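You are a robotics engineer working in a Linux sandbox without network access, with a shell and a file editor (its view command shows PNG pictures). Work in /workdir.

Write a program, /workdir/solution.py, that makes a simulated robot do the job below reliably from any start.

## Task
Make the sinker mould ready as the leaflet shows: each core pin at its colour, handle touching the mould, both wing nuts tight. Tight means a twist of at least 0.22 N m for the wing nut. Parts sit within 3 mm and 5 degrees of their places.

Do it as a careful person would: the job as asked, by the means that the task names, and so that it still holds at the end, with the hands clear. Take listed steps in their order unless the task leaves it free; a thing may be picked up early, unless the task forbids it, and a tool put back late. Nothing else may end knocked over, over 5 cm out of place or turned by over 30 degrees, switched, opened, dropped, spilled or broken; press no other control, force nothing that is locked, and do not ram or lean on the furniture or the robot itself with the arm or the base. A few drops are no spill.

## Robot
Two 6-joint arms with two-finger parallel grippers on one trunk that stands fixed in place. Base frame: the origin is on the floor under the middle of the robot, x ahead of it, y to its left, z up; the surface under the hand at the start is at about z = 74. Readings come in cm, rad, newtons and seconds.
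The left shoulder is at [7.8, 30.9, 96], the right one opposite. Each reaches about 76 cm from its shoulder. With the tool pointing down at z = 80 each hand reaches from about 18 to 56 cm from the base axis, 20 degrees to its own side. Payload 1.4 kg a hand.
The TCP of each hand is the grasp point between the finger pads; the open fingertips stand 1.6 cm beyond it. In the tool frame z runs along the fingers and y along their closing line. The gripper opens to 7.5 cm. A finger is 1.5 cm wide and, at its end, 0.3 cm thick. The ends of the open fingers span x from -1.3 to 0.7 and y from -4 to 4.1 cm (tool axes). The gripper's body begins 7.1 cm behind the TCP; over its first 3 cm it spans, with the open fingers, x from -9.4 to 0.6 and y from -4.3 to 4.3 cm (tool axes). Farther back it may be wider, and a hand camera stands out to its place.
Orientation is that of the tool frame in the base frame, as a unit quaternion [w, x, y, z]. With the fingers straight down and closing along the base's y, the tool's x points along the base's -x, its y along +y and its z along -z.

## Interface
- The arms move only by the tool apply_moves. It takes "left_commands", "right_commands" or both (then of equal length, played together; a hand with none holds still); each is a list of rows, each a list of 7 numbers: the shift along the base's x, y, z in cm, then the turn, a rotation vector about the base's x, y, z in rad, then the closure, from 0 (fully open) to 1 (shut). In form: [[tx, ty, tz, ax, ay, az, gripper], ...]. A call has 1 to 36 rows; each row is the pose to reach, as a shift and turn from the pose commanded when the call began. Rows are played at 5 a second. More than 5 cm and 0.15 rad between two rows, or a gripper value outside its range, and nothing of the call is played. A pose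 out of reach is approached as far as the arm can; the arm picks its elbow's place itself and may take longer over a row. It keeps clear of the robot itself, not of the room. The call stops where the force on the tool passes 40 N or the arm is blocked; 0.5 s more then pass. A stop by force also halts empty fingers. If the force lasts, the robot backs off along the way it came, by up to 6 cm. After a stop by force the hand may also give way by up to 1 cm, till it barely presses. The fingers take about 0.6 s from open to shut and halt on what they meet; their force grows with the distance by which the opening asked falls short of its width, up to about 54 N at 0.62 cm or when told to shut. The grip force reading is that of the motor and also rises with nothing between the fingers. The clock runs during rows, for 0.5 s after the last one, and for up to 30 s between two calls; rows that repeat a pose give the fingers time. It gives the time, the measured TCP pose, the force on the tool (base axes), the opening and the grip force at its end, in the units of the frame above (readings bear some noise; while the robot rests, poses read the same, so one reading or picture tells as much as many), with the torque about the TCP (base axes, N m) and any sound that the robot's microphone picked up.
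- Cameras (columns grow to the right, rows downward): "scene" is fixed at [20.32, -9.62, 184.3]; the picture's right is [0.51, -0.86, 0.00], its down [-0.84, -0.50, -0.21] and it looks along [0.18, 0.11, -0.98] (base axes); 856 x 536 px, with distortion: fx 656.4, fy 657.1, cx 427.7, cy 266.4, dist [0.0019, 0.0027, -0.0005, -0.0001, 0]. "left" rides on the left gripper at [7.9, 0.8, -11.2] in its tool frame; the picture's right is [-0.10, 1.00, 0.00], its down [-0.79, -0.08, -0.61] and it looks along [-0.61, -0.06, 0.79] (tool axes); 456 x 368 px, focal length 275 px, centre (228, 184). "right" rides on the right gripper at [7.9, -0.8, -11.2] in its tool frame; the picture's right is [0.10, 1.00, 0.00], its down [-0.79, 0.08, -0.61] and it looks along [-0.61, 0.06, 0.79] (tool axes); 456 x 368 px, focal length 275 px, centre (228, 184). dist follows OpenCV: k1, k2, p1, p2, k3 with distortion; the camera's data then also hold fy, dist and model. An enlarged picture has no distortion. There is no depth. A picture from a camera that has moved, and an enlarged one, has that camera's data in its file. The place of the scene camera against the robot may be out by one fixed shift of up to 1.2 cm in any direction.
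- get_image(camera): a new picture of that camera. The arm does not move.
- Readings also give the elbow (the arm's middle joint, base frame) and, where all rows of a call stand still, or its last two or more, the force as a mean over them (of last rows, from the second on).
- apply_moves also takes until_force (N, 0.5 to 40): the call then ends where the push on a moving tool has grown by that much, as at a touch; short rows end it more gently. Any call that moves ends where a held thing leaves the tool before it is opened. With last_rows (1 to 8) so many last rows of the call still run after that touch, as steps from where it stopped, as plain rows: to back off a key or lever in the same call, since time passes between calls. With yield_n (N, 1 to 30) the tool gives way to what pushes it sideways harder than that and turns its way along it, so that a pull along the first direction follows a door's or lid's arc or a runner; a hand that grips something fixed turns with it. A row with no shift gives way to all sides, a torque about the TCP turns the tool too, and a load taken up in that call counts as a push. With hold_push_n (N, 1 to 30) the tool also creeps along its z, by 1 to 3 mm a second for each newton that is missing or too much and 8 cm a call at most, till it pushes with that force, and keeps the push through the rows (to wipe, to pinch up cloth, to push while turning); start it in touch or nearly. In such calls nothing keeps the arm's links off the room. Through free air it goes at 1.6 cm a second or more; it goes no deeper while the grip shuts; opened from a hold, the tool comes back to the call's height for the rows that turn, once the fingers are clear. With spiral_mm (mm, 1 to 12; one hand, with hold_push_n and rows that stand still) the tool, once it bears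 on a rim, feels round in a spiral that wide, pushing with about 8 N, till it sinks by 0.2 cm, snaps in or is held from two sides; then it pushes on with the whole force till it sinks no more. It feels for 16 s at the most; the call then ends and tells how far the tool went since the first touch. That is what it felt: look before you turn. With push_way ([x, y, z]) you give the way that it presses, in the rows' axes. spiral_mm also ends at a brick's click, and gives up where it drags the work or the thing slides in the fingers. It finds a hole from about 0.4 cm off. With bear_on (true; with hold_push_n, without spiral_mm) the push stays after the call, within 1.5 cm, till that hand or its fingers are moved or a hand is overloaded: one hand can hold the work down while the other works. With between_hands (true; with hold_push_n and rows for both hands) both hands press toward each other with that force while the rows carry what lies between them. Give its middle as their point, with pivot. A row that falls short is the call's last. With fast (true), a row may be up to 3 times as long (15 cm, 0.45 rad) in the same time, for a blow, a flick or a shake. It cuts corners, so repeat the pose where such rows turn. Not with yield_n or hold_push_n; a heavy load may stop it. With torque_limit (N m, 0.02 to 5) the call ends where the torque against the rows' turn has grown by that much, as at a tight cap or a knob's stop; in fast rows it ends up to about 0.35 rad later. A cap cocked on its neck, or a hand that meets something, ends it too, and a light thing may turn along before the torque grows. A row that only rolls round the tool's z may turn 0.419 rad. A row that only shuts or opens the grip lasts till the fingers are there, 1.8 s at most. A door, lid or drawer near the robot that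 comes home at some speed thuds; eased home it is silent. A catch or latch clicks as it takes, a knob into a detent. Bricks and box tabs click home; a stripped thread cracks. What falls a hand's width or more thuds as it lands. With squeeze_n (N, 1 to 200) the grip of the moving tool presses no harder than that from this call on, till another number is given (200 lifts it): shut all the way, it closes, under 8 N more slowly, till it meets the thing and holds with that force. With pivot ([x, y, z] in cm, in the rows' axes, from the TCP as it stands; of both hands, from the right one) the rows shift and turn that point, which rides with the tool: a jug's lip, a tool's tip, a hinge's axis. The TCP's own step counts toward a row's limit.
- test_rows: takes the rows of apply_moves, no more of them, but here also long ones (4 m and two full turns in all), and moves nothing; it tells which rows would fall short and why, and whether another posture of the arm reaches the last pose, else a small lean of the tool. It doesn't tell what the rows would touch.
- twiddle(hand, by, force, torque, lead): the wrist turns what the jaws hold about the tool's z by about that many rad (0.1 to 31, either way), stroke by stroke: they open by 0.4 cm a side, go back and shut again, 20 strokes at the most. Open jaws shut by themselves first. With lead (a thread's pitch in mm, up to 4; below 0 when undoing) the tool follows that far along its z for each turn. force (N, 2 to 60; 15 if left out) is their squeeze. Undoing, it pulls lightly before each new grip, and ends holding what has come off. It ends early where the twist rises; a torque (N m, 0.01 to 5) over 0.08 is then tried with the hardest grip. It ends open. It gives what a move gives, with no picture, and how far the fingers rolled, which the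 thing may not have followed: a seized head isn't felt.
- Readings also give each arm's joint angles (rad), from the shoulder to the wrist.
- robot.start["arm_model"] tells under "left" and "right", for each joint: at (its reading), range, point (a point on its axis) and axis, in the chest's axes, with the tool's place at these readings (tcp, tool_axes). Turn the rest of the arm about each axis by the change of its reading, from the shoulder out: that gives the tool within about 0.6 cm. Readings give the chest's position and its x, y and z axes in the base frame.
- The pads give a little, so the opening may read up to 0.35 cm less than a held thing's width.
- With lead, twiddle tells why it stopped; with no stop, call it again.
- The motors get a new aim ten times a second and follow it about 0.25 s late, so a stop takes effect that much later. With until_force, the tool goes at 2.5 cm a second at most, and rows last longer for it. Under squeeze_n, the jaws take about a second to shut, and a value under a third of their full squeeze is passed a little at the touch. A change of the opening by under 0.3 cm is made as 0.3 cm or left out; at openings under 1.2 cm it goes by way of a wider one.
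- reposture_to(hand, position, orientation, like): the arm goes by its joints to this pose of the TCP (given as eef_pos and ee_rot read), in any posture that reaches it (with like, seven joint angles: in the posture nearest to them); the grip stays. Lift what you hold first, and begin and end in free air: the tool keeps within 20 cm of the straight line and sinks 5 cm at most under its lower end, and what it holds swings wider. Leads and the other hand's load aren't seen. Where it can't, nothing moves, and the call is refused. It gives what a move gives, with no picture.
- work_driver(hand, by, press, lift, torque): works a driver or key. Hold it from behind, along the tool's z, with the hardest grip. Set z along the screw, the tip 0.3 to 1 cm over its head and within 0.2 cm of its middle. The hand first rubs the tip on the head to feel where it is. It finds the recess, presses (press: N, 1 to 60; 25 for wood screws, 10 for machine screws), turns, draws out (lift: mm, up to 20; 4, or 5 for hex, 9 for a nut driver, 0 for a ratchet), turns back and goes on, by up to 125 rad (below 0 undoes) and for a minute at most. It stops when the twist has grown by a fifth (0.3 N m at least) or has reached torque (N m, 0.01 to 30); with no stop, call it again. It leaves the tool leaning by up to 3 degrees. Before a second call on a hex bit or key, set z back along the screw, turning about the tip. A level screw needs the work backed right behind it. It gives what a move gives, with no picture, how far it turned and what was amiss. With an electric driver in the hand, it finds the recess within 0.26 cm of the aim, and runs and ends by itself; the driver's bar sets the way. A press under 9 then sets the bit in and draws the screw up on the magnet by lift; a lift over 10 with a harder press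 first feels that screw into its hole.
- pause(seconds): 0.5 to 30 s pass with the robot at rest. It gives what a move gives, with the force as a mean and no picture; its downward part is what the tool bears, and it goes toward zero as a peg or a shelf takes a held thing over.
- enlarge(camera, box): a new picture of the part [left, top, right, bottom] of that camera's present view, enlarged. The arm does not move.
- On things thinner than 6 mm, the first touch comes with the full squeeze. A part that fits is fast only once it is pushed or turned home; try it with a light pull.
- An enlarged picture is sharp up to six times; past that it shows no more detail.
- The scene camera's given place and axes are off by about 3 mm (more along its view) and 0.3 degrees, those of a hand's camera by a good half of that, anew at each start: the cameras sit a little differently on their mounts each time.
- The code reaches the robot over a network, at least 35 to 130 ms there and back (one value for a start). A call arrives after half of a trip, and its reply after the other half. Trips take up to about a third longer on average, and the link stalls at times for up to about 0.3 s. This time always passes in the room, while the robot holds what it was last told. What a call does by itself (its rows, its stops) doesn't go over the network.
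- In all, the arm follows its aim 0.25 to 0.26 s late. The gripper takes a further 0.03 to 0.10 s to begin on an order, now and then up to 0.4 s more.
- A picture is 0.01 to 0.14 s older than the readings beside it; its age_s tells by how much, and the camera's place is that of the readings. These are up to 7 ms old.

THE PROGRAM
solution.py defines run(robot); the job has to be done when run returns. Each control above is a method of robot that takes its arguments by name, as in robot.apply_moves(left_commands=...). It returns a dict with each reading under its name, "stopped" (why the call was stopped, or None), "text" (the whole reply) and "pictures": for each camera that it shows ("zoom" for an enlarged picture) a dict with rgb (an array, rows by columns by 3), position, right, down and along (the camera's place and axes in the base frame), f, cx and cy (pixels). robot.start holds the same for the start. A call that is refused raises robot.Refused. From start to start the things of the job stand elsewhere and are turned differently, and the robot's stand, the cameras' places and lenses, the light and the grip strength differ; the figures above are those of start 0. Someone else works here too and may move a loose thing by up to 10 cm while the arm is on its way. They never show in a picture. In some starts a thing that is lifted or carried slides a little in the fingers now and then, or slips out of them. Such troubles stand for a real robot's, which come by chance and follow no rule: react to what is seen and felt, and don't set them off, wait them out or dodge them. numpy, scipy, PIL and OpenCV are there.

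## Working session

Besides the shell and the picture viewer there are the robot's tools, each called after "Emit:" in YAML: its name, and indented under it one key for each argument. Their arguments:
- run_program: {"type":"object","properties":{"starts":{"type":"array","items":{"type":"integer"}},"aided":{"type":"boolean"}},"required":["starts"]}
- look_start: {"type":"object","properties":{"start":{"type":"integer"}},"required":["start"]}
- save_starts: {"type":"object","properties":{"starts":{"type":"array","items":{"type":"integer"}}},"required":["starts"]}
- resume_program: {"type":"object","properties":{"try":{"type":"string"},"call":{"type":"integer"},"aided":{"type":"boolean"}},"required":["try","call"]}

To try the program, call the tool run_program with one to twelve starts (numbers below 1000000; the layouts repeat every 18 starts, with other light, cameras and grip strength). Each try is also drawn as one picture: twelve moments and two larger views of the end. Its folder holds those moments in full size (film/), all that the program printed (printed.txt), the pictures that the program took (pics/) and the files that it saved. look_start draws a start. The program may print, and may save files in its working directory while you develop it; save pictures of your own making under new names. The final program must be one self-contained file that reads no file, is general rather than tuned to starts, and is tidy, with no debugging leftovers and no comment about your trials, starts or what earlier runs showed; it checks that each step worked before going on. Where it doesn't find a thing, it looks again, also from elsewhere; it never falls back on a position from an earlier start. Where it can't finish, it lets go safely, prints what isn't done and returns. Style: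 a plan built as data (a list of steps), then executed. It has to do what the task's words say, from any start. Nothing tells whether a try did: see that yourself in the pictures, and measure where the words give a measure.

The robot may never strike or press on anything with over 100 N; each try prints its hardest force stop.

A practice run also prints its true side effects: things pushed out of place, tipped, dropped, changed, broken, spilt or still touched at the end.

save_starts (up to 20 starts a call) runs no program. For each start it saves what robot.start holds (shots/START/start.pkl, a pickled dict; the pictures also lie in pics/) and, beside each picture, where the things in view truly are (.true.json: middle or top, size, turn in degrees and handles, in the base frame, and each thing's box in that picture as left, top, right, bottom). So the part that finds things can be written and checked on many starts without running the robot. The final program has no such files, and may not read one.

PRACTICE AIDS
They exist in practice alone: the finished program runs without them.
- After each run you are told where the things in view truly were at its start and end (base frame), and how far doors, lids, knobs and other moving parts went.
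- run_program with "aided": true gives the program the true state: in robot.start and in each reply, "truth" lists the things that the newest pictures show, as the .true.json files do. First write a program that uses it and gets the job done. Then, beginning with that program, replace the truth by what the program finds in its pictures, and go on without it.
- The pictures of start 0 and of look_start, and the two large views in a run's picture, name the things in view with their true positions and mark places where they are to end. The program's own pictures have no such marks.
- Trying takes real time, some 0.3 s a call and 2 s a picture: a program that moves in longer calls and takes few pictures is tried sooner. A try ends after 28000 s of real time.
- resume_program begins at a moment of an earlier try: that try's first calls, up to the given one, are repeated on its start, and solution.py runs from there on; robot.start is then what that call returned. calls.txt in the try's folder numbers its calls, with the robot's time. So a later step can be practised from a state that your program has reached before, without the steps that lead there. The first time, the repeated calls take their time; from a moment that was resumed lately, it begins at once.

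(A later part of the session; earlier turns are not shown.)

```bash
cd /workdir/dev; cat p00_head.py p10_geom.py p20_arm.py p50_cell.py
```

```text
"""Makes the sinker mould ready as its leaflet shows: dowels, core pins, top, washers, wing nuts.

The hand cameras fit models of the things to their edges. The same fits correct the arms' joint readings, and
friction in the joints is met with short pulses. Lengths are in cm, angles in rad unless marked."""

import copy
import functools
import itertools
import math
from collections import Counter, namedtuple

import cv2
import numpy as np
from scipy.spatial import ConvexHull
from scipy.spatial.transform import Rotation

import math

import cv2
import numpy as np

# ---------------------------------------------------------------- geometry

EX, EY, EZ = np.eye(3)
rad, deg = math.radians, math.degrees


def vec(*a):
    return np.array(a, float)


def norm(v):
    return float(np.linalg.norm(v))


def unit(v):
    v = np.asarray(v, float)
    return v / np.maximum(np.linalg.norm(v, axis=-1, keepdims=True), 1e-12)


def rot(v):
    """Rotation matrix of a rotation vector."""
    return cv2.Rodrigues(np.asarray(v, float))[0]


def rotvec(R):
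    """Rotation vector of a rotation matrix."""
    w = vec(R[2, 1] - R[1, 2], R[0, 2] - R[2, 0], R[1, 0] - R[0, 1]) / 2
    s, c = norm(w), (np.trace(R[:3, :3]) - 1) / 2
    if c < -0.9:
        return cv2.Rodrigues(np.ascontiguousarray(R[:3, :3]))[0].ravel()
    return w * (math.atan2(s, c) / s if s > 1e-12 else 1.0)


def frame(p=(0, 0, 0), R=None):
    T = np.eye(4)
    T[:3, 3] = p
    if R is not None:
        T[:3, :3] = R[:3, :3]
    return T


def inv(T):
    return frame(-T[:3, :3].T @ T[:3, 3], T[:3, :3].T)


def apply(T, P):
    return np.asarray(P, float) @ T[:3, :3].T + T[:3, 3]


def flat(x, y, z, yaw):
    return frame((x, y, z), rot(EZ * yaw))


def yaw_of(T):
    return math.atan2(T[1, 0], T[0, 0])


def tilt_of(T):
    return math.acos(np.clip(T[2, 2], -1, 1))


def wrap(a, period=2 * math.pi):
    return (a + period / 2) % period - period / 2


def nudge(T, d):
    """T shifted by d[:3] and turned by d[3:] about its own origin, both in the outer frame's axes."""
    return frame(T[:3, 3] + d[:3], rot(d[3:]) @ T[:3, :3])


def gap(A, B):
    """The nudge that takes B to A."""
    return np.r_[A[:3, 3] - B[:3, 3], rotvec(A[:3, :3] @ B[:3, :3].T)]


def turn_between(a, b):
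    """Smallest rotation that takes direction a to direction b."""
    w = np.cross(a, b)
    return rot(unit(w) * math.atan2(norm(w), float(np.dot(a, b))))
# ---------------------------------------------------------------- arm kinematics

DOWN = np.diag([-1.0, 1.0, -1.0])
SIDE = {'left': 1, 'right': -1}
UPPER, FORE, WRIST, TOOL = 26.4, vec(24.5, 0, 6), 7.4, vec(4.4, 0, 16.63)


def shoulder(hand):
    return vec(6, 30 * SIDE[hand], 96)


def forward(hand, q):
    """Tool frame and the six joint axes (point, direction) for joint angles q."""
    p, R, axes = shoulder(hand), np.eye(3), []
    links = ((vec(0, 0, 0), EZ), (vec(2, 0, 0), EY), (UPPER * EZ, EY), (FORE, EY), (-WRIST * EZ, EX), (vec(0, 0, 0), -EZ))
    for angle, (link, axis) in zip(q, links):
        p = p + R @ link
        axes.append((p, R @ axis))
        R = R @ rot(axis * angle)
    R = R @ DOWN
    return frame(p + R @ TOOL, R), axes


def inverse(hand, T):
    """Joint angles for a tool frame, and the stretch of the arm in cm (51.6 when straight)."""
    W = T[:3, 3] - T[:3, :3] @ TOOL - shoulder(hand)
    swing = math.atan2(W[1], W[0])
    Q = rot(-EZ * swing) @ T[:3, :3]
    pitch, side = math.atan2(Q[0, 2], -Q[2, 2]), math.asin(np.clip(Q[1, 2], -1, 1))
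    r, h = math.hypot(W[0], W[1]) - 2 - WRIST * math.sin(pitch), W[2] + WRIST * math.cos(pitch)
    span, fore = math.hypot(r, h), norm(FORE)
    up = math.atan2(h, r) + math.acos(np.clip((UPPER ** 2 + span ** 2 - fore ** 2) / (2 * UPPER * span), -1, 1))
    rise = math.atan2(h - UPPER * math.sin(up), r - UPPER * math.cos(up)) - math.atan2(FORE[2], FORE[0])
    Q = (rot(-EY * pitch) @ rot(EX * side) @ DOWN).T @ Q
    q2 = math.pi / 2 - up
    return vec(swing, q2, -rise - q2, rise - pitch, side, math.atan2(Q[1, 0], Q[0, 0])), span


def jacobian(hand, q):
    T, axes = forward(hand, q)
    return np.array([np.r_[np.cross(a, T[:3, 3] - p), a] for p, a in axes]).T


def gravity(hand, q, payload):
    """Rough torques of the arm's weight on the joints, in N m."""
    T, axes = forward(hand, q)
    p = [point for point, _ in axes]
    masses = (((p[1] + p[2]) / 2, 1.2, 1), ((p[2] + p[3]) / 2, 1.0, 2), ((p[3] + p[4]) / 2, 0.45, 3), (p[4], 0.35, 4),
              (apply(T, (-4.4, 0, -10)), 0.75, 5), (T[:3, 3], payload, 5))
    moments = [sum(m * (at - point) for at, m, link in masses if link >= j) for j, point in enumerate(p)]
    return np.array([0.0981 * (m[0] * a[1] - m[1] * a[0]) for m, (_, a) in zip(moments, axes)])


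def posed(hand, x, y, z, heading=0.0, lean=0.0, roll=0.0):
    """A tool frame from a place (y counts to the hand's own side) and three angles in degrees."""
    s = SIDE[hand]
    return frame((x, s * y, z), rot(EZ * rad(s * heading)) @ rot(-EY * rad(lean)) @ rot(EZ * rad(s * roll)) @ DOWN)
# ---------------------------------------------------------------- arms and their calibration

LOWEST = np.radians([-100, -60, -70, -130, -80, -114])
HIGHEST = np.radians([100, 100, 80, -8, 80, 114])
STIFFNESS = vec(80, 80, 80, 10, 10, 10)
FRICTION = np.radians([0.9, 1.75, 1.0, 0.72, 0.85, 0.68])
PULSE_GAIN = vec(1.0, 0.9, 0.65, 0.62, 0.65, 0.61)
PULSE_SCATTER = np.radians([0.08, 0.15, 0.2, 0.12, 0.07, 0.08])
BACKLASH = np.radians([0.15, 0.04, 0, 0.08, 0.15, 0.18])
SAG = np.radians([0, 0.07, 0.2, 0.4, 0, 0])
WANDER = rad(0.06)
JAWS = 7.5


class Trouble(Exception):
    """A step did not come off."""


class Stopped(Trouble):
    """The robot ended a move early."""


class Belief:
    """A Kalman filter over the errors of both arms and the places of the fixtures."""

    def __init__(self):
        self.x, self.P = np.zeros(0), np.zeros((0, 0))

    def add(self, values, sigma):
        n = len(self.x)
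        self.x, self.P = np.r_[self.x, values], np.pad(self.P, (0, len(values)))
        self.P[n:, n:] = np.diag(np.square(sigma))
        return slice(n, len(self.x))

    def fade(self, part, keep, sigma):
        self.x[part] *= keep
        self.P[part] *= keep
        self.P[:, part] *= keep
        self.loosen(part, sigma * math.sqrt(1 - keep ** 2))

    def loosen(self, part, sigma):
        self.P[part, part] += np.eye(part.stop - part.start) * np.square(sigma)

    def update(self, model, fitted):
        """model() gives where a thing should appear and how that moves with the state; fitted is where it did."""
        soften = np.linalg.inv(np.eye(6) + fitted.information @ spread_of(0.012, 0.04))
        H, pull, before = soften @ fitted.information, soften @ fitted.pull, self.x.copy()
        for _ in range(3):
            T, A = model()
            gain = self.P @ A.T @ np.linalg.inv(np.eye(6) + H @ A @ self.P @ A.T)
            self.x = before + gain @ (H @ (gap(fitted.T, T) + A @ (self.x - before)) + pull)
        P = self.P - gain @ H @ A @ self.P
        self.P = (P + P.T) / 2


def carried(offset):
    """Takes the nudge of a frame to that of a frame fixed to it at this offset."""
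    A = np.eye(6)
    A[:3, 3:] = np.cross(np.eye(3), offset).T
    return A


def turned_by(R):
    return np.kron(np.eye(2), R[:3, :3])


class Arm:
    def __init__(self, robot, belief, hand):
        self.robot, self.belief, self.hand = robot, belief, hand
        self.offset = belief.add(np.zeros(6), np.full(6, rad(2.2)))
        self.sag = belief.add(SAG, 0.4 * SAG + 1e-6)
        self.local = belief.add(np.zeros(6), np.full(6, WANDER))
        self.mount = belief.add(np.zeros(6), [0.18] * 3 + [rad(0.3)] * 3)
        self.closure, self.payload, self.slack = 0.0, 0.0, np.zeros(6)
        self.threshold, self.drag = np.array([FRICTION, FRICTION]), 0.7 * np.array([FRICTION, FRICTION])
        self.q = self.aim = None
        self.read(robot.start)
        picture = robot.start['pictures'][hand]
        U, _, V = np.linalg.svd(np.array([picture['right'], picture['down'], picture['along']]).T)
        self.lens = inv(forward(hand, self.q)[0]) @ frame(picture['position'], U @ V)

    # What the readings say.

    def read(self, reply):
        hand, s = self.hand, SIDE[self.hand]
        j, (w, x, y, z) = reply[hand + '_joint angles'], reply[hand + '_ee_rot']
        q = vec(-s * j[0], j[1], j[3] - math.pi / 2, j[4] - math.pi / 2, s * (j[5] - math.pi / 2), -s * j[6])
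        T = frame(reply[hand + '_eef_pos'], Rotation.from_quat([x, y, z, w]).as_matrix())
        J, weight = jacobian(hand, q), 1 / np.repeat([0.005, 0.0008], 3) ** 2
        q = q + np.linalg.solve(J.T @ (J * weight[:, None]) + np.eye(6) / 0.0004 ** 2, J.T @ (weight * gap(T, forward(hand, q)[0])))
        if self.q is not None:
            step = q - self.q
            self.slack = np.clip(self.slack - step, -BACKLASH, BACKLASH)
            self.belief.fade(self.local, math.exp(-math.sqrt(norm(step) / 0.2)), WANDER)
            self.belief.loosen(self.offset, rad(0.02) * math.sqrt(norm(step)))
        self.q, self.width, self.load = q, reply[hand + '_gripper_width'], gravity(hand, q, self.payload)
        self.force, self.torque, self.reply = vec(*reply[hand + '_force']), vec(*reply[hand + '_wrist_torque']), reply
        return reply

    def error(self, load=None):
        x = self.belief.x
        return x[self.offset] + x[self.sag] * (self.load if load is None else load) + x[self.local]

    def tool(self):
        """Where the tool truly is."""
        return forward(self.hand, self.q + self.error() + self.slack)[0]

    def joints_for(self, T):
        """The joint readings at which the tool truly is at T."""
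        q = inverse(self.hand, T)[0]
        return q - self.error(gravity(self.hand, q, self.payload))

    def eye(self):
        """The camera in the tool frame."""
        return nudge(self.lens, self.belief.x[self.mount])

    def camera(self):
        return self.tool() @ self.eye()

    def camera_slope(self):
        """The camera's frame, and its nudge for a change of the belief."""
        tool, A = self.tool(), np.zeros((6, len(self.belief.x)))
        camera = tool @ self.eye()
        J = carried(camera[:3, 3] - tool[:3, 3]) @ jacobian(self.hand, self.q + self.error())
        A[:, self.offset], A[:, self.sag], A[:, self.local], A[:, self.mount] = J, J * self.load, J, turned_by(tool)
        return camera, A

    # Pictures.

    def picture(self):
        self.wide = View(self.robot.get_image(camera=self.hand)['pictures'][self.hand], self.camera())
        return self.wide

    def zoom(self, at, size):
        """An enlarged picture that spans size cm round a point."""
        view = self.wide.moved(self.camera())
        half = view.size * np.clip(size * view.f / norm(at - view.camera[:3, 3]) / view.size[1], 1 / 6, 0.8) / 2
        middle = np.clip(view.project(at), half, view.size - half)
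        reply = self.robot.enlarge(camera=self.hand, box=[int(round(v)) for v in (*(middle - half), *(middle + half))])
        return View(reply['pictures']['zoom'], self.camera())

    def gripper(self):
        return make_gripper(round(self.width, 2)), self.tool()

    def check_mount(self, view):
        """Corrects the camera's place on the hand from where the fingers show."""
        shape, eye = self.gripper()[0], self.eye()
        view = view.moved(eye)

        def model():
            A = np.zeros((6, len(self.belief.x)))
            A[:, self.mount] = -carried(-eye[:3, 3])
            return eye @ inv(self.eye()), A

        A = model()[1]
        fitted = fit([view], shape, np.eye(4), A @ self.belief.P @ A.T + spread_of(0.02, 0.05), start=slide(view, shape, np.eye(4), 8)[0])
        if fitted.quality > 0.6:
            self.belief.update(model, fitted._replace(information=fitted.information / 4, pull=fitted.pull / 4))

    # Motion.

    def offset_for(self, force, torque=(0, 0, 0), q=None):
        """How far the joints are aimed past their places for the tool to exert a force (N) and a torque (N m)."""
        return jacobian(self.hand, self.q if q is None else q).T @ np.r_[np.asarray(force) / 100, torque] / STIFFNESS

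    def holding(self, q):
        """The aim that leaves the joints at rest at q."""
        return q + self.offset_for(EZ * 9.81 * self.payload, q=q) if self.payload else q

    def resync(self):
        """Sets the robot's commanded pose, which can't be read, to a known one. The hand must be in free air."""
        self.aim = np.clip(self.holding(self.q), LOWEST, HIGHEST)
        T = forward(self.hand, self.aim)[0]
        x, y, z, w = Rotation.from_matrix(T[:3, :3]).as_quat()
        self.read(self.robot.reposture_to(hand=self.hand, position=T[:3, 3].tolist(), orientation=[w, x, y, z]))

    def aim_here(self):
        """Takes the strain off the joints."""
        self.play([self.holding(self.q)])

    def play(self, aims, **options):
        """Plays joint aims as rows. After a stop the commanded pose is taken to be where the arm is."""
        for first in range(0, len(aims), 36):
            origin, part = forward(self.hand, self.aim)[0], aims[first:first + 36]
            rows = [[*gap(forward(self.hand, aim)[0], origin).tolist(), float(self.closure)] for aim in part]
            reply = self.read(self.robot.apply_moves(**{self.hand + '_commands': rows}, fast=not options, **options))
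            self.aim = self.q if reply['stopped'] else part[-1]
            if reply['stopped']:
                raise Stopped(reply['stopped'])

    def follow(self, path, free=True, **options):
        """Goes through joint angles, leading each joint by its friction, which it learns while it is free."""
        aims, last = [], self.q
        for q in path:
            pace = np.clip((q - last) / rad(0.25), -1, 1)
            way = (pace > 0).astype(int)
            aims.append(self.holding(q) + pace * self.drag[way, range(6)])
            last = q
        self.play(aims + [aims[-1]] * 2 + [self.holding(last)], **options)
        if free:
            self.drag[way, range(6)] += 0.3 * pace * np.clip(last - self.q, -rad(0.6), rad(0.6))
            self.drag = np.clip(self.drag, 0, 1.5 * FRICTION)

    def line_to(self, T, pace=1.2, free=True):
        """A straight move of the tool."""
        start = self.tool()
        way = gap(T, start)
        n = int(max(norm(way[:3]) / pace, norm(way[3:]) / (0.05 * pace))) + 1
        self.follow([self.joints_for(nudge(start, way * (i + 1) / n)) for i in range(n)], free)

    def swing_to(self, *frames):
        """A move by the joints through these tool frames."""
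        path = [self.q]
        for T in frames:
            a, b = path[-1], self.joints_for(T)
            way = gap(forward(self.hand, b)[0], forward(self.hand, a)[0])
            n = int(max(norm(way[:3]) / 3.5, norm(way[3:]) / 0.13, abs(b - a).max() / 0.13)) + 1
            path += [a + (b - a) * (i + 1) / n for i in range(n)]
        self.follow(path[1:-1] + [0.3 * path[-2] + 0.7 * path[-1], path[-1]])

    def pulse(self, step):
        """Makes the joints slip by small steps, and learns how much of a push that takes."""
        before, moving, way = self.q, abs(step) > 1e-6, (step > 0).astype(int)
        push = np.sign(step) * (self.threshold[way, range(6)] + np.minimum(abs(step) / PULSE_GAIN, abs(step) + rad(0.8)))
        self.play([self.holding(before) + push * moving] * 2 + [self.holding(before + step)])
        short = np.clip((step - (self.q - before)) * np.sign(step), -rad(0.4), rad(0.4))
        self.threshold[way, range(6)] += 0.35 * short * moving
        self.threshold = np.clip(self.threshold, 0.45 * FRICTION, 1.6 * FRICTION)

    def descent(self, point):
        """The way a point of the tool goes when the shoulder alone lowers the arm."""
        tool, axes = forward(self.hand, self.q + self.error())
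        return unit(np.cross(axes[1][1], apply(tool, point) - axes[1][0]))

    def settle(self, T, point=(0, 0, 0), across=0.1, along=0.2, turn=1.5, way=EZ, tries=8):
        """Pulses till a point of the tool is where T puts it, within tolerances across and along a way (cm) and in
        its turn (degrees). Tells how many pulses that took."""
        scale = np.diag(1 / np.r_[across, across, along, np.ones(3) * np.radians(turn)])
        scale[:3, :3] = scale[:3, :3] @ turn_between(way, EZ * np.sign(way[2]))
        for attempt in range(tries + 1):
            tool = self.tool()
            miss = scale @ np.r_[apply(T, point) - apply(tool, point), gap(T, tool)[3:]]
            if max(norm(miss[:2]), abs(miss[2:]).max()) < 1 or attempt == tries:
                return attempt
            J = scale @ carried(tool[:3, :3] @ vec(*point)) @ jacobian(self.hand, self.q + self.error())
            size, options = (J ** 2).sum(0), []
            for use in itertools.product((0, 1), repeat=6):
                K = J * use
                step = np.linalg.solve(K.T @ K + np.diag(0.002 * size + 100), K.T @ miss)
                scatter = size @ (use * (PULSE_SCATTER + 0.1 * abs(step)) ** 2)
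                options.append((norm(miss - K @ step) ** 2 + scatter + 1e3 * (not any(use)), step))
            step = min(options, key=lambda option: option[0])[1]
            self.pulse(step + (np.sign(step) * BACKLASH + self.slack) * (abs(step) > 1e-6))

    def feel(self, force, sweep=0.0):
        """Bears down lightly (N), while the wrist wiggles round by up to sweep degrees."""
        base, push = self.holding(self.q), self.offset_for(-EZ * force)
        aims = [base + push * t + vec(0, self.drag[1, 1], 0, 0, 0, 0) for t in (0.3, 0.6, 1, 1)]
        for k in range(24 if sweep else 0):
            way = vec(0, 0, 0, math.cos(k * math.pi / 3), math.sin(k * math.pi / 3), 0)
            aims.append(aims[3] + way * rad(sweep) * min(1, k / 12, (24 - k) / 6) + np.clip(3 * way, -1, 1) * self.drag.mean(0))
        self.play(aims + [aims[3]] * 2)

    def push(self, force, torque=(0, 0, 0)):
        """Builds up a force (N) and a torque (N m) with the tool."""
        base, push = self.holding(self.q), self.offset_for(force, torque)
        base = base + np.sign(push) * self.drag.mean(0) * (abs(push) > rad(0.1))
        self.play([base + push * t for t in (0.2, 0.4, 0.6, 0.8, 1, 1, 1)])

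    def grip(self, width):
        self.closure = float(np.clip(1 - width / JAWS, 0, 1))
        self.play([self.aim] * 3)
```

```bash
cd /workdir/dev; cat p70_parts.py
```

```text
# ---------------------------------------------------------------- loose parts and how to hold them

FLIP = frame(R=rot(EX * math.pi))
SPINS = [frame(R=rot(EZ * a)) for a in np.radians(np.arange(0, 360, 15))]
PAINTS = {'red': vec(1, -1.5, 0.5, 0, 0), 'yellow': BRASS, 'blue': vec(-1, 0, 1, 0, 0)}

# A pinch: the point between the pads and the closing direction in the part's frame, the width there,
# the depths to which the fingertips may pass that point, and a cost.
Pinch = namedtuple('Pinch', 'point closing width depths cost')
# A kind of part. alike are the turns that leave it the same. rests are its poses on a level surface, the one in
# which it is fitted first; it finds its way to them from as far off as sway (degrees). leans are other poses.
Kind = namedtuple('Kind', 'name shape look mass alike rests sway pinches leans', defaults=[[]])


def all_round(point, width, depths):
    return [Pinch(vec(*point), S[:3, 1], width, depths, 0) for S in SPINS]


def resting(shape, tilt, roll=0.0):
    """The shape's pose on a level surface at z = 0, tipped about its x axis and rolled about its z (degrees)."""
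    R = rot(EX * rad(tilt)) @ rot(EZ * rad(roll))
    return frame((0, 0, -(shape.points @ R[2]).min()), R)


def top_pinches():
    pinches = []
    for slant in np.radians([0, 8, -8, 14, -14, 19, -19, 24, -24, 29, -29]):
        c, s = math.cos(slant), abs(math.sin(slant))
        depth = abs(2.8 * s - 0.7 * c) + 0.5 if slant else 0.55
        cost = 0.6 + 3 * abs(abs(slant) - rad(14)) if slant else 0
        pinches += [Pinch(vec(0, 0, 0.7), way * rot(EX * slant)[:, 1], 5.6 * c + 1.4 * s, (depth,), cost) for way in (-1, 1)]
    return pinches


def nut_pinches():
    hub = [Pinch(vec(0, 0, 0.65), way * rot(EZ * rad(a))[:, 1], 1.66, (0.55,), abs(a) / 60) for a in (0, 12, -12, 24, -24) for way in (-1, 1)]
    tips = [Pinch(vec(0, 0, 1.27), way * rot(EZ * rad(a))[:, 0], 4.12, (0.9, 0.65, 0.42), 1.5 + abs(a) / 10) for a in (0, 8, -8) for way in (-1, 1)]
    return hub + tips


SPOOL = SPINS + [FLIP @ spin for spin in SPINS]
KINDS = {
    'dowel': Kind('dowel', DOWEL, BRASS, 0.02, SPOOL, [resting(DOWEL, 0), resting(DOWEL, 90)], 8,
                  all_round((0, 0, 0.85), 1.0, (0.7, 0.42)) + all_round((0, 0, -0.85), 1.0, (0.7, 0.42))),
    'washer': Kind('washer', WASHER, GREY, 0.01, SPOOL, [resting(WASHER, 0)], 20, all_round((0, 0, 0), 2.2, (0.6, 0.42, 0.2))),
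    'nut': Kind('nut', NUT, BRASS, 0.02, SPINS[::12], [resting(NUT, *a) for a in ((0, 0), (90, 0), (90, 20), (90, -20), (128, 0))], 24,
                nut_pinches(), [resting(NUT, tilt, roll) for tilt in (22, 45, 68, 110, 150, 180) for roll in range(0, 180, 30)]),
    'top': Kind('top', TOP, GREY, 0.54, SPINS[:1], [resting(TOP, 0)], 0, top_pinches()),
    **{colour + ' pin': Kind('pin', shape, PAINTS[colour], 0.01, SPINS, [resting(shape, 93)], 4, all_round((0, 0, -1.35), 1.44, (0.65, 0.45)))
       for colour, shape in PINS.items()}}

STOCK = {name: 1 if name == 'top' else 2 for name in KINDS}


class Part:
    """A loose thing. Its pose is kept against a fixture's, so that it follows corrections of that."""

    def __init__(self, name, anchor, T, spread):
        self.name, self.kind, self.shape, self.home = name, KINDS[name], KINDS[name].shape, False
        self.put(anchor, T, spread)

    def put(self, anchor, T, spread):
        self.anchor, self.local, self.spread = anchor, inv(anchor.T) @ T, spread

    @property
    def T(self):
        return self.anchor.T @ self.local

    def middle(self):
        return apply(self.T, self.shape.solids[0].middle)


Sighting = namedtuple('Sighting', 'T spread quality count')


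def sight(view, others, shape, T, spread, reach=0.0):
    """Fits a part in a view, looking for it up to reach cm to the side."""
    start = None
    if reach:
        pixels = reach * view.f / norm(T[:3, 3] - view.camera[:3, 3])
        start = slide(view, shape, T, pixels, others, max(1.0, pixels / 16))[0]
    fitted = fit([view], shape, T, spread, others, (10, 6, 4, 3, 3), start, 0.4 if shape.radius < 10 else 0.05)
    return Sighting(fitted.T, np.linalg.inv(np.linalg.inv(spread) + fitted.information), fitted.quality, fitted.count)


def righting(kind, rest, T):
    """The least turn that tips a part from its pose T into a pose of rest."""
    ups = np.array([T[:3, :3] @ alike[:3, :3] @ rest[2, :3] for alike in kind.alike])
    return rotvec(turn_between(ups[ups[:, 2].argmax()], EZ))


def standing(shape, R, spot):
    """The shape, turned so, with its lowest point at the height of a spot and its middle over it."""
    return frame(spot - np.r_[R[:2, :3] @ shape.solids[0].middle, (shape.points @ R[2, :3]).min()], R)


def at_rest(kind, rest, T, spot):
    """The pose in which a part comes to rest at a spot from its pose T."""
    return standing(kind.shape, rot(righting(kind, rest, T)) @ T[:3, :3], spot)


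def likely_poses(kind, at):
    """Poses in which a part may lie with its middle over a point of a level surface."""
    return [standing(kind.shape, spin @ rest, at) for rest in kind.rests + kind.leans
            for spin in SPINS[:1 if abs(rest[2, 2]) > 0.99 and kind.alike is SPOOL else None]]


def tool_for(point, closing, lean, depth):
    """The tool frame that holds a point between the pads, leaning about the closing direction.

    The lowest corner of the fingertips passes the point by depth."""
    down = unit(closing * closing[2] - EZ)
    z = rot(-closing * lean) @ down
    s, c = abs(math.sin(lean)), math.cos(lean)
    x = max(0.0, FINGER_FRONT - depth / (s + c)) * min(1.0, abs(lean) / rad(20))
    in_tool = vec(math.copysign(x, lean), 0, FINGER[0, 0] - (depth - (FINGER_FRONT - x) * s) / c)
    R = np.array([np.cross(closing, z), closing, z]).T
    return frame(point - R @ in_tool, R)


def way_out(T):
    """The steepest way up that leads along the fingers' faces."""
    return unit(EZ - T[:3, 1] * T[2, 1])


def shifted(T, by):
    return frame(T[:3, 3] + by, T)


def strain(arm, T):
    """How awkward a tool frame is for the arm; infinite where it can't take it."""
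    q = inverse(arm.hand, T)[0]
    if q[2] < rad(-62):
        return math.inf
    q = q - arm.error()
    if (q < LOWEST + 0.05).any() or (q > HIGHEST - 0.02).any() or q[2] < rad(-55):
        return math.inf
    return (max(0, -32 - deg(q[2])) / 15) ** 2 + (tilt_of(T @ FLIP) / rad(35)) ** 2 + (q[5] / rad(110)) ** 4 + (q[4] / rad(50)) ** 2


def clearance(T, width, things, floor=TABLE):
    """The least distance of the hand from the table and from (shape, frame) pairs."""
    skin = gripper_skin(round(width, 1))
    P = apply(T, skin[:, :3])
    least = P[:, 2] - floor
    low = P[:, 2] < TABLE + 9
    for shape, at in things:
        if norm(at[:3, 3] - T[:3, 3]) < shape.radius + 16:
            least[low] = np.minimum(least[low], shape.distances(at, P[low]))
    return float((least - skin[:, 3]).min())


def crowding(T, width, things, spare):
    """The cost of the hand's nearness to things, and the opening to use: the widest that has as much room."""
    options = []
    for extra in spare:
        opening = min(width + extra, JAWS)
        room = clearance(T, opening, things)
        options.append((math.inf if room < -0.04 else 3 * max(0.0, 0.4 - room) + 0.4 * (spare[0] - extra), opening))
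        if room > 0.4:
            break
    return min(options)


Move = namedtuple('Move', 'cost arm pick width opening goal release')
HOVER = 3.5


def placings(arm, held, goals, width, things):
    """The best of the (frame, cost) goals for a part held so (its frame in the tool's): cost, goal, opening to let go."""
    ranked = []
    for i, (goal, cost) in enumerate(goals):
        T = goal @ inv(held)
        cost += strain(arm, T) if T[2, 2] < -0.55 else math.inf
        if cost < math.inf and strain(arm, shifted(T, 0.6 * HOVER * EZ)) < math.inf:
            ranked.append((cost, i, T))
    best = (math.inf, None, None)
    for cost, i, T in sorted(ranked, key=lambda r: r[:2]):
        if cost >= best[0]:
            break
        crowd, opening = crowding(T, width, things, (1.4, 0.8))
        middle = goals[i][0][:3, 3]
        sightline = middle + np.outer(np.arange(2, 6, 0.4), unit(apply(T, arm.eye()[:3, 3]) - middle))
        crowd += 2 * max(0.0, 0.6 - min(shape.distances(at, sightline).min() for shape, at in things))
        if cost + crowd < best[0]:
            best = (cost + crowd, goals[i][0], opening)
    return best


def best_move(arms, kind, pose, goals, things, bound=math.inf):
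    """The cheapest way for one of the arms to take a part from its pose to a goal.

    goals gives the (frame, cost) pairs for a way of holding the part."""
    picks = []
    for pinch in kind.pinches:
        closing = pose[:3, :3] @ pinch.closing
        if abs(closing[2]) > 0.65:
            continue
        for lean in np.radians([-42, -35, -25, -12, 0, 8, 16, 24, 30, 36, 42, 46]):
            for rank, depth in enumerate(pinch.depths):
                T = tool_for(apply(pose, pinch.point), closing, lean, depth)
                for arm in arms:
                    cost = strain(arm, T) + pinch.cost + 0.5 * rank
                    if cost < bound and T[2, 2] < -0.6:
                        picks.append((cost, len(picks), arm, T, pinch))
    best, known = None, {}
    for cost, _, arm, T, pinch in sorted(picks, key=lambda p: p[:2]):
        if cost >= bound:
            break
        held = inv(T) @ pose
        key = (arm.hand, pinch.width, *np.round(held[:3, :3] if kind.name == 'top' else held[:3, 2], 2).ravel(), *np.round(held[:3, 3], 1))
        if key not in known:
            known[key] = placings(arm, held, goals(held), pinch.width, things), held
        cost += known[key][0][0]
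        if cost >= bound or strain(arm, shifted(T, HOVER * way_out(T))) == math.inf:
            continue
        if clearance(T, pinch.width + 0.2, [(kind.shape, pose)], 0) < -0.02:
            continue
        crowd, opening = crowding(T, pinch.width, things, (2.4, 1.7, 1.1))
        if cost + crowd < bound:
            (_, goal, release), like = known[key]
            bound = cost + crowd
            best = Move(bound, arm, T, pinch.width, opening, goal @ inv(like) @ held, release)
    return best


def set_downs(kind, rest, spot, seat, held):
    """The (frame, cost) goals from which a part that is held so comes to a rest at a spot, the liker its seat the better."""
    tip, goals = righting(kind, rest, DOWN @ held[:3, :3]), []
    for sway in {min(norm(tip), rad(kind.sway) * share) for share in (0, 0.5, 1)}:
        R = rot(tip - unit(tip) * sway) @ DOWN @ held[:3, :3]
        for spin in SPINS:
            pose = standing(kind.shape, spin[:3, :3] @ R, spot)
            axis = 0 if kind.name == 'top' else 2
            askew = 1 - pose[:3, axis] @ seat[:3, axis] if kind.name in ('top', 'pin') else 0
            goals.append((pose, 4 * askew + 1.2 * (sway / rad(kind.sway + 1)) ** 2))
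    return goals


Route = namedtuple('Route', 'cost move stop')
STOP = 4.0


def best_route(arms, kind, pose, seats, spots, things, stops, bound=math.inf):
    """The cheapest way to one of the seats with up to so many stops on the table: its cost and first move, and
    the pose in which the part lies after that if it is a stop."""
    move = best_move(arms, kind, pose, lambda held: [(seat, 0) for seat in seats], things, bound)
    best = move and Route(move.cost, move, None)
    for spot in spots if 0 < stops <= len(kind.rests) else []:
        bound, rest = best.cost if best else bound, kind.rests[stops - 1]
        move = best_move(arms, kind, pose, functools.partial(set_downs, kind, rest, spot, seats[0]), things, bound - STOP - 1)
        if move:
            stop = at_rest(kind, rest, move.goal, spot)
            onward = best_route(arms, kind, stop, seats, spots, things, stops - 1, bound - STOP - move.cost)
            best = Route(move.cost + STOP + onward.cost, move, stop) if onward else best
    return best
```

```bash
cd /workdir/dev; cat p80_work.py
```

```text
# ---------------------------------------------------------------- looking at the bench

SURVEY = ((44, 20, 99, -15, 15), (44, 40, 99, 10, 15), (36, 42, 98, 15, 3), (37, 16, 98, -25, 3))
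LOOK_AGAIN = ((50, 30, 97, 0, 22), (44, 8, 95, -35, 20), (38, 50, 97, 35, 10), (28, 28, 95, 0, 0), (28, 8, 93, -45, 0))
PARK = (27, 48, 97, 30, 5)
TRAVEL = 87.0
LEAFLET = Shape([box((-24, 24), (19, 60), (-BLOCK, 30))])


class Bench:
    """The arms, and what is known of the things before them."""

    def __init__(self, robot):
        self.robot, self.belief = robot, Belief()
        self.arms = {hand: Arm(robot, self.belief, hand) for hand in SIDE}
        self.mould = Fixture(self.belief, 'mould', MOULD, TABLE + BLOCK)
        self.pin_board = Fixture(self.belief, 'pin board', PIN_BOARD, TABLE)
        self.clamp_board = Fixture(self.belief, 'clamp board', CLAMP_BOARD, TABLE)
        self.fixtures = (self.mould, self.pin_board, self.clamp_board)
        self.parts, self.active, self.holding, self.held = [], None, None, None

    def things(self, but=None):
        """(shape, frame) of all that is known, bar one thing and what is in the hand."""
        known = [f for f in self.fixtures if f.found] + [p for p in self.parts if p is not self.holding]
        return [(thing.shape, thing.T) for thing in known if thing is not but]

    def obstacles(self, but=None):
        return self.things(but) + [(LEAFLET, self.mould.T)] * self.mould.found

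    def in_view(self, arm, but=None):
        """All that may hide a thing from the arm's camera."""
        carried_along = [(self.holding.shape, arm.tool() @ self.held)] if self.holding not in (None, but) else []
        return [arm.gripper()] + carried_along + self.things(but)

    def first_solid(self, points, but=None):
        """The first of the points that lies in the table or in one of the large things."""
        inside = [shape.distances(T, points) <= 0 for shape, T in self.things(but) if shape.radius > 10]
        return points[np.any(inside + [points[:, 2] <= TABLE], axis=0).argmax()]

    def floor_under(self, point, but=None):
        """The height of the surface under a point."""
        column = np.outer(np.arange(TABLE + 4.625, TABLE - 0.1, -0.05), EZ) + point * (1, 1, 0)
        return float(np.median([self.first_solid(column + 0.6 * S[:3, 0], but)[2] for S in SPINS[::5]])) + 0.025

    def nearest_fixture(self, point):
        return min((f for f in self.fixtures if f.found), key=lambda f: norm(f.T[:3, 3] - point))

    # Getting about.

    def raised(self, arm, T):
        """T at travelling height, drawn in toward the shoulder as far as it has to be."""
        T = shifted(T, max(0.0, TRAVEL - T[2, 3]) * EZ)
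        inward = unit((shoulder(arm.hand) - T[:3, 3]) * (1, 1, 0))
        for d in (0, 0.7, 1.5, 2.5, 4):
            if strain(arm, shifted(T, d * inward)) < math.inf:
                return shifted(T, d * inward)
        return T

    def park(self, arm):
        arm.swing_to(self.raised(arm, arm.tool()), posed(arm.hand, *PARK))
        if self.active is arm:
            self.active = None

    def travel(self, arm, T):
        """Brings the arm to T over everything, once the other arm is out of the way."""
        if self.active not in (None, arm):
            self.park(self.active)
        self.active = arm
        start = arm.tool()
        way = gap(T, start)
        near = norm(way[:2]) < 1.5 and norm(way[3:]) < 0.2
        via = [self.raised(arm, end) for end in (start, T) if end[2, 3] < TRAVEL - 0.5 and not near]
        arm.swing_to(*via, T)

    def vantage(self, arm, point, distance, bearing=0.0):
        """A tool frame from which the camera has a clear view of a point, turned by about bearing degrees."""
        to = point - shoulder(arm.hand)
        options = []
        for turn, lean, far in itertools.product((0, 20, -20), (0, 10, 20, 30, 40), (0, 3, 7, 12)):
            R = rot(EZ * (math.atan2(to[1], to[0]) + rad(bearing + turn))) @ rot(-EY * rad(lean)) @ DOWN
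            T = frame(point - R @ (arm.eye()[:3, 3] + (distance + far) * vec(-0.35, 0, 0.94)), R)
            if T[2, 3] > TABLE + 9.5:
                options.append((strain(arm, T) + far / 4 + abs(turn) / 20, len(options), T))
        for cost, _, T in sorted(options, key=lambda option: option[:2]):
            if cost < math.inf and clearance(T, arm.width, self.obstacles()) > 1:
                return cost, T
        return math.inf, None

    def go_and_see(self, point, distance, bearing=0.0, arm=None):
        """Takes a picture of a point with the arm that does it best, and returns that arm."""
        options = [(*self.vantage(a, point, distance, bearing), a) for a in ([arm] if arm else self.arms.values())]
        cost, T, arm = min(options, key=lambda option: option[0] + (option[2] is not self.active))
        if cost == math.inf:
            raise Trouble('no view of %s' % np.round(point))
        self.travel(arm, T)
        self.look(arm)
        return arm

    # Fixtures.

    def look(self, arm, close=None):
        """Takes a picture, and corrects the belief by the fixtures in it. Tells which of them it saw.

        close is a point and a size for an enlarged picture as well."""
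        views = [arm.picture()] + ([arm.zoom(*close)] if close else [])
        arm.views, seen = views, []
        for fixture in sorted(self.fixtures, key=lambda f: norm(f.T[:3, 3] - arm.tool()[:3, 3])):
            if fixture.found and (not seen or arm.tool()[2, 3] > TRAVEL):
                fitted = fixture.measure(arm, views, self.in_view(arm, fixture))
                if fitted and fitted.quality > 0.55:
                    fixture.accept(arm, fitted)
                    seen.append(fixture)
        return seen

    def survey(self, arm, poses):
        """Pictures from above, each with a mask of what the hand hides."""
        pictures = []
        for pose in poses:
            self.travel(arm, posed(arm.hand, *pose))
            self.look(arm)
            arm.check_mount(arm.wide)
            view = arm.wide.moved(arm.camera())
            pictures.append((view, cv2.dilate(silhouette(view, *arm.gripper()), np.ones((7, 7)))))
        return pictures

    def locate(self, fixture, arm, pictures):
        """Finds a fixture in the pictures and makes sure of it from nearer by."""
        taken = [f.T for f in self.fixtures if f.found and f is not fixture]
        guesses = [sketch_search(view, hidden, SKETCHES[fixture.name], fixture.z, taken) for view, hidden in pictures]
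        for _, guess in sorted(guesses, key=lambda g: -g[0])[:3]:
            fixture.found = False
            self.travel(arm, self.vantage(arm, guess[:3, 3], 36)[1])
            view = arm.picture()
            hidden = cv2.dilate(silhouette(view, *arm.gripper()), np.ones((7, 7)))
            guess = sketch_search(view, hidden, SKETCHES[fixture.name], fixture.z, taken)[1]
            fits = []
            for turn in (0, 4, -4, 8, -8):
                fixture.forget(guess @ flat(0, 0, 0, rad(turn)))
                fits.append(fixture.measure(arm, [view], self.in_view(arm, fixture)))
            fitted = max(filter(None, fits), key=lambda f: f.quality * math.sqrt(f.count), default=None)
            if fitted and fitted.quality > 0.55 and fitted.count > 90:
                fixture.forget(fitted.T)
                fixture.accept(arm, fitted)
                return True
        return False

    def find(self, arm, *fixtures):
        """Searches for fixtures with this arm, and with the other and from other sides if need be."""
        for poses in (SURVEY, LOOK_AGAIN):
            for seeker in sorted(self.arms.values(), key=lambda a: a is not arm):
                pictures = self.survey(seeker, poses)
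                for fixture in fixtures:
                    if not fixture.found and self.locate(fixture, seeker, pictures):
                        self.calibrate(seeker, fixture)
                if all(fixture.found for fixture in fixtures):
                    return
        raise Trouble('the %s could not be found' % next(f.name for f in fixtures if not f.found))

    def calibrate(self, arm, fixture):
        """Looks at a fixture from several sides."""
        for x, distance, bearing in ((0, 30, 40), (6, 19, 0), (0, 26, -40), (-6, 19, 10)):
            self.go_and_see(apply(fixture.T, (x, 0, 0)), distance, bearing, arm)

    # Loose parts.

    def add_part(self, name, T, spread):
        self.parts.append(Part(name, self.nearest_fixture(T[:3, 3]), T, spread))
        return self.parts[-1]

    def settled(self, part, seen):
        """The sighting, put right by the surface that the part rests on if it lies in a pose of rest."""
        T, floor = seen.T, self.floor_under(apply(seen.T, part.shape.solids[0].middle), part)
        for rest in part.kind.rests:
            tip = righting(part.kind, rest, T)
            miss = vec(floor + rest[2, 3] - T[2, 3], tip[0], tip[1])
            S = seen.spread[2:5, 2:5] + np.diag([0.12, rad(2), rad(2)]) ** 2
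            if miss @ np.linalg.solve(S, miss) < 12:
                gain = seen.spread[:, 2:5] @ np.linalg.inv(S)
                return seen._replace(T=nudge(T, gain @ miss), spread=seen.spread - gain @ seen.spread[2:5])
        return seen

    def close_up(self, arm, part):
        view = arm.zoom(part.middle(), 2 * part.shape.radius + 2.5) if part.shape.radius < 10 else arm.wide.moved(arm.camera())
        return view, self.in_view(arm, part)

    def observe(self, arm, part, reach=0.7):
        """Corrects a part's pose from where the arm last looked. Tells whether the part is there."""
        view, others = self.close_up(arm, part)
        seen = sight(view, others, part.shape, part.T, part.spread + part.anchor.doubt(arm, part.middle()), reach)
        if seen.quality < 0.55 or seen.count < 20:
            return False
        part.put(part.anchor, *self.settled(part, seen)[:2])
        return True

    def leads(self, pictures, look, wanted=None):
        """Points of surfaces over which something of a look shows, bar known things; the most striking first."""
        found = []
        for view, hidden in pictures:
            for part in self.parts:
                if part.kind.look is look and part is not wanted:
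                    hidden = hidden | cv2.dilate(silhouette(view, part.shape, part.T), np.ones((9, 9)))
            for strength, pixel in spots(view, hidden, look):
                ray = view.on_level(pixel, TABLE + 0.8) - view.camera[:3, 3]
                point = self.first_solid(view.camera[:3, 3] - 0.8 * EZ + np.outer(np.linspace(0.5, 1.01, 120), ray), wanted)
                x, y, _ = apply(inv(self.mould.T), point)
                printed = LEAFLET.distances(self.mould.T, point[None] + EZ)[0] < 0 or (abs(x) < 10 and abs(y + 6.8) < 2.2)
                if not printed and 20 < point[0] < 82 and abs(point[1]) < 72:
                    found.append((strength, point))
        points = []
        for _, point in sorted(found, key=lambda f: -f[0]):
            if all(norm((point - other)[:2]) > 3 for other in points):
                points.append(point)
        return points

    def recognise(self, point, names):
        """Looks at a point from two sides, and gives the part of one of these names that lies there, or None."""
        arm, views, guesses = None, [], []
        for bearing in (28, -28):
            arm = self.go_and_see(point, 18, bearing, arm)
            size = 2 * max(KINDS[name].shape.radius for name in names) + 4.5
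            views.append((arm.zoom(point + 0.8 * EZ, size), self.in_view(arm)))
            ranked = [(score, name, T) for name in names
                      for score, T in match(views[-1][0], KINDS[name].shape, KINDS[name].look, likely_poses(KINDS[name], point), 2.2)]
            guesses += [(name, T, len(views) - 1) for _, name, T in sorted(ranked, key=lambda r: -r[0])[:10]]
            if not guesses:
                return None
            point = apply(guesses[0][1], KINDS[guesses[0][0]].shape.solids[0].middle)
            point[2] = self.floor_under(point)
        best, found = 0.0, None
        for name, T, first in guesses:
            shape, seen, fits = KINDS[name].shape, Sighting(T, spread_of((1.0, 1.0, 0.5), 15), 0, 0), []
            for turn, reach in enumerate((0.2, 1.3, 1.0, 1.0)):
                seen = sight(*views[(first + turn) % 2], shape, seen.T, seen.spread + spread_of(0.15, 0.5), reach)
                fits.append(seen)
            score = fits[2].quality * fits[3].quality
            if score > 0.3 and score * (fits[2].count + fits[3].count) ** 0.5 > best:
                best, found = score * (fits[2].count + fits[3].count) ** 0.5, (name, seen)
        if found is None:
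            return None
        part = self.add_part(found[0], found[1].T, found[1].spread)
        part.put(part.anchor, *self.settled(part, found[1])[:2])
        return part

    def loose(self, name):
        return [part for part in self.parts if part.name == name and not part.home]

    def hunt(self, name, count, near):
        """Searches the bench, beginning near a point, till so many loose parts of this name are known."""
        if len(self.loose(name)) >= count:
            return
        look = KINDS[name].look
        names = [other for other in KINDS if KINDS[other].look is look and sum(p.name == other for p in self.parts) < STOCK[other]]
        for poses in (SURVEY, LOOK_AGAIN):
            for arm in sorted(self.arms.values(), key=lambda a: -SIDE[a.hand] * near[1]):
                for point in self.leads(self.survey(arm, poses), look)[:5]:
                    if all(norm((point - p.middle())[:2]) > 2 for p in self.parts if p.kind.look is look):
                        self.recognise(point, names)
                    if len(self.loose(name)) >= count:
                        return
        raise Trouble('a %s could not be found' % name)

    def expect(self, arm, name, T, spread):
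        """The part, if it shows where it is kept."""
        part = self.add_part(name, T, spread)
        if not self.observe(arm, part):
            self.parts.remove(part)

    def stock_pins(self):
        board = self.pin_board
        for slots in (SLOTS[:3], SLOTS[3:]):
            arm = self.go_and_see(board.T[:3, :3] @ vec(slots[1][0, 3], -2, 2) + board.T[:3, 3], 24, arm=self.arms['left'])
            for slot in slots:
                handle = apply(board.T @ slot, np.outer(np.linspace(-2.5, -0.6, 9), EZ))
                colour = paint_at(arm.wide.moved(arm.camera()), handle)
                if colour:
                    self.expect(arm, colour + ' pin', board.T @ slot, spread_of((0.1, 0.3, 0.1), 2, board.T))
        arm = self.go_and_see(apply(board.T, (0, 6, 2)), 22, arm=self.arms['left'])
        for at in HOLDERS:
            self.expect(arm, 'dowel', board.T @ frame(at + 1.4 * EZ), spread_of((0.08, 0.08, 0.03), 2))

    def stock_clamps(self):
        board = self.clamp_board
        arm = self.go_and_see(apply(board.T, (-3, 1, 2)), 30, arm=self.arms['right'])
        self.expect(arm, 'top', board.T @ TOP_REST, spread_of((0.4, 0.4, 0.1), (0.5, 0.5, 2)))
        for at in WASHER_PEGS:
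            self.expect(arm, 'washer', board.T @ frame(at), spread_of(0.1, 1))

    def read_labels(self):
        """The colour of each groove's label."""
        for bearing in (0, 25, -25):
            arm = self.go_and_see(apply(self.mould.T, (0, -5, -2)), 26, bearing)
            face = np.array([(x, y, 0) for x in np.linspace(-1.1, 1.1, 9) for y in (-0.55, -0.3, 0, 0.3)])
            colours = [paint_at(arm.wide.moved(arm.camera()), apply(self.mould.T, label_place(i) + face)) for i in range(6)]
            if all(colours):
                return colours
        raise Trouble('the labels could not be read')

    def take_stock(self):
        """Finds the fixtures and the parts, and gives the labels' colours."""
        left, right = self.arms['left'], self.arms['right']
        for arm in (left, right):
            arm.resync()
            self.park(arm)
        self.find(right, self.mould, self.clamp_board)
        colours = self.read_labels()
        self.stock_clamps()
        self.find(left, self.pin_board)
        self.calibrate(left, self.mould)
        self.stock_pins()
        for name, kind in KINDS.items():
            self.hunt(name, STOCK[name], (self.pin_board if kind.name in ('dowel', 'pin') else self.clamp_board).T[:3, 3])
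        return colours
```

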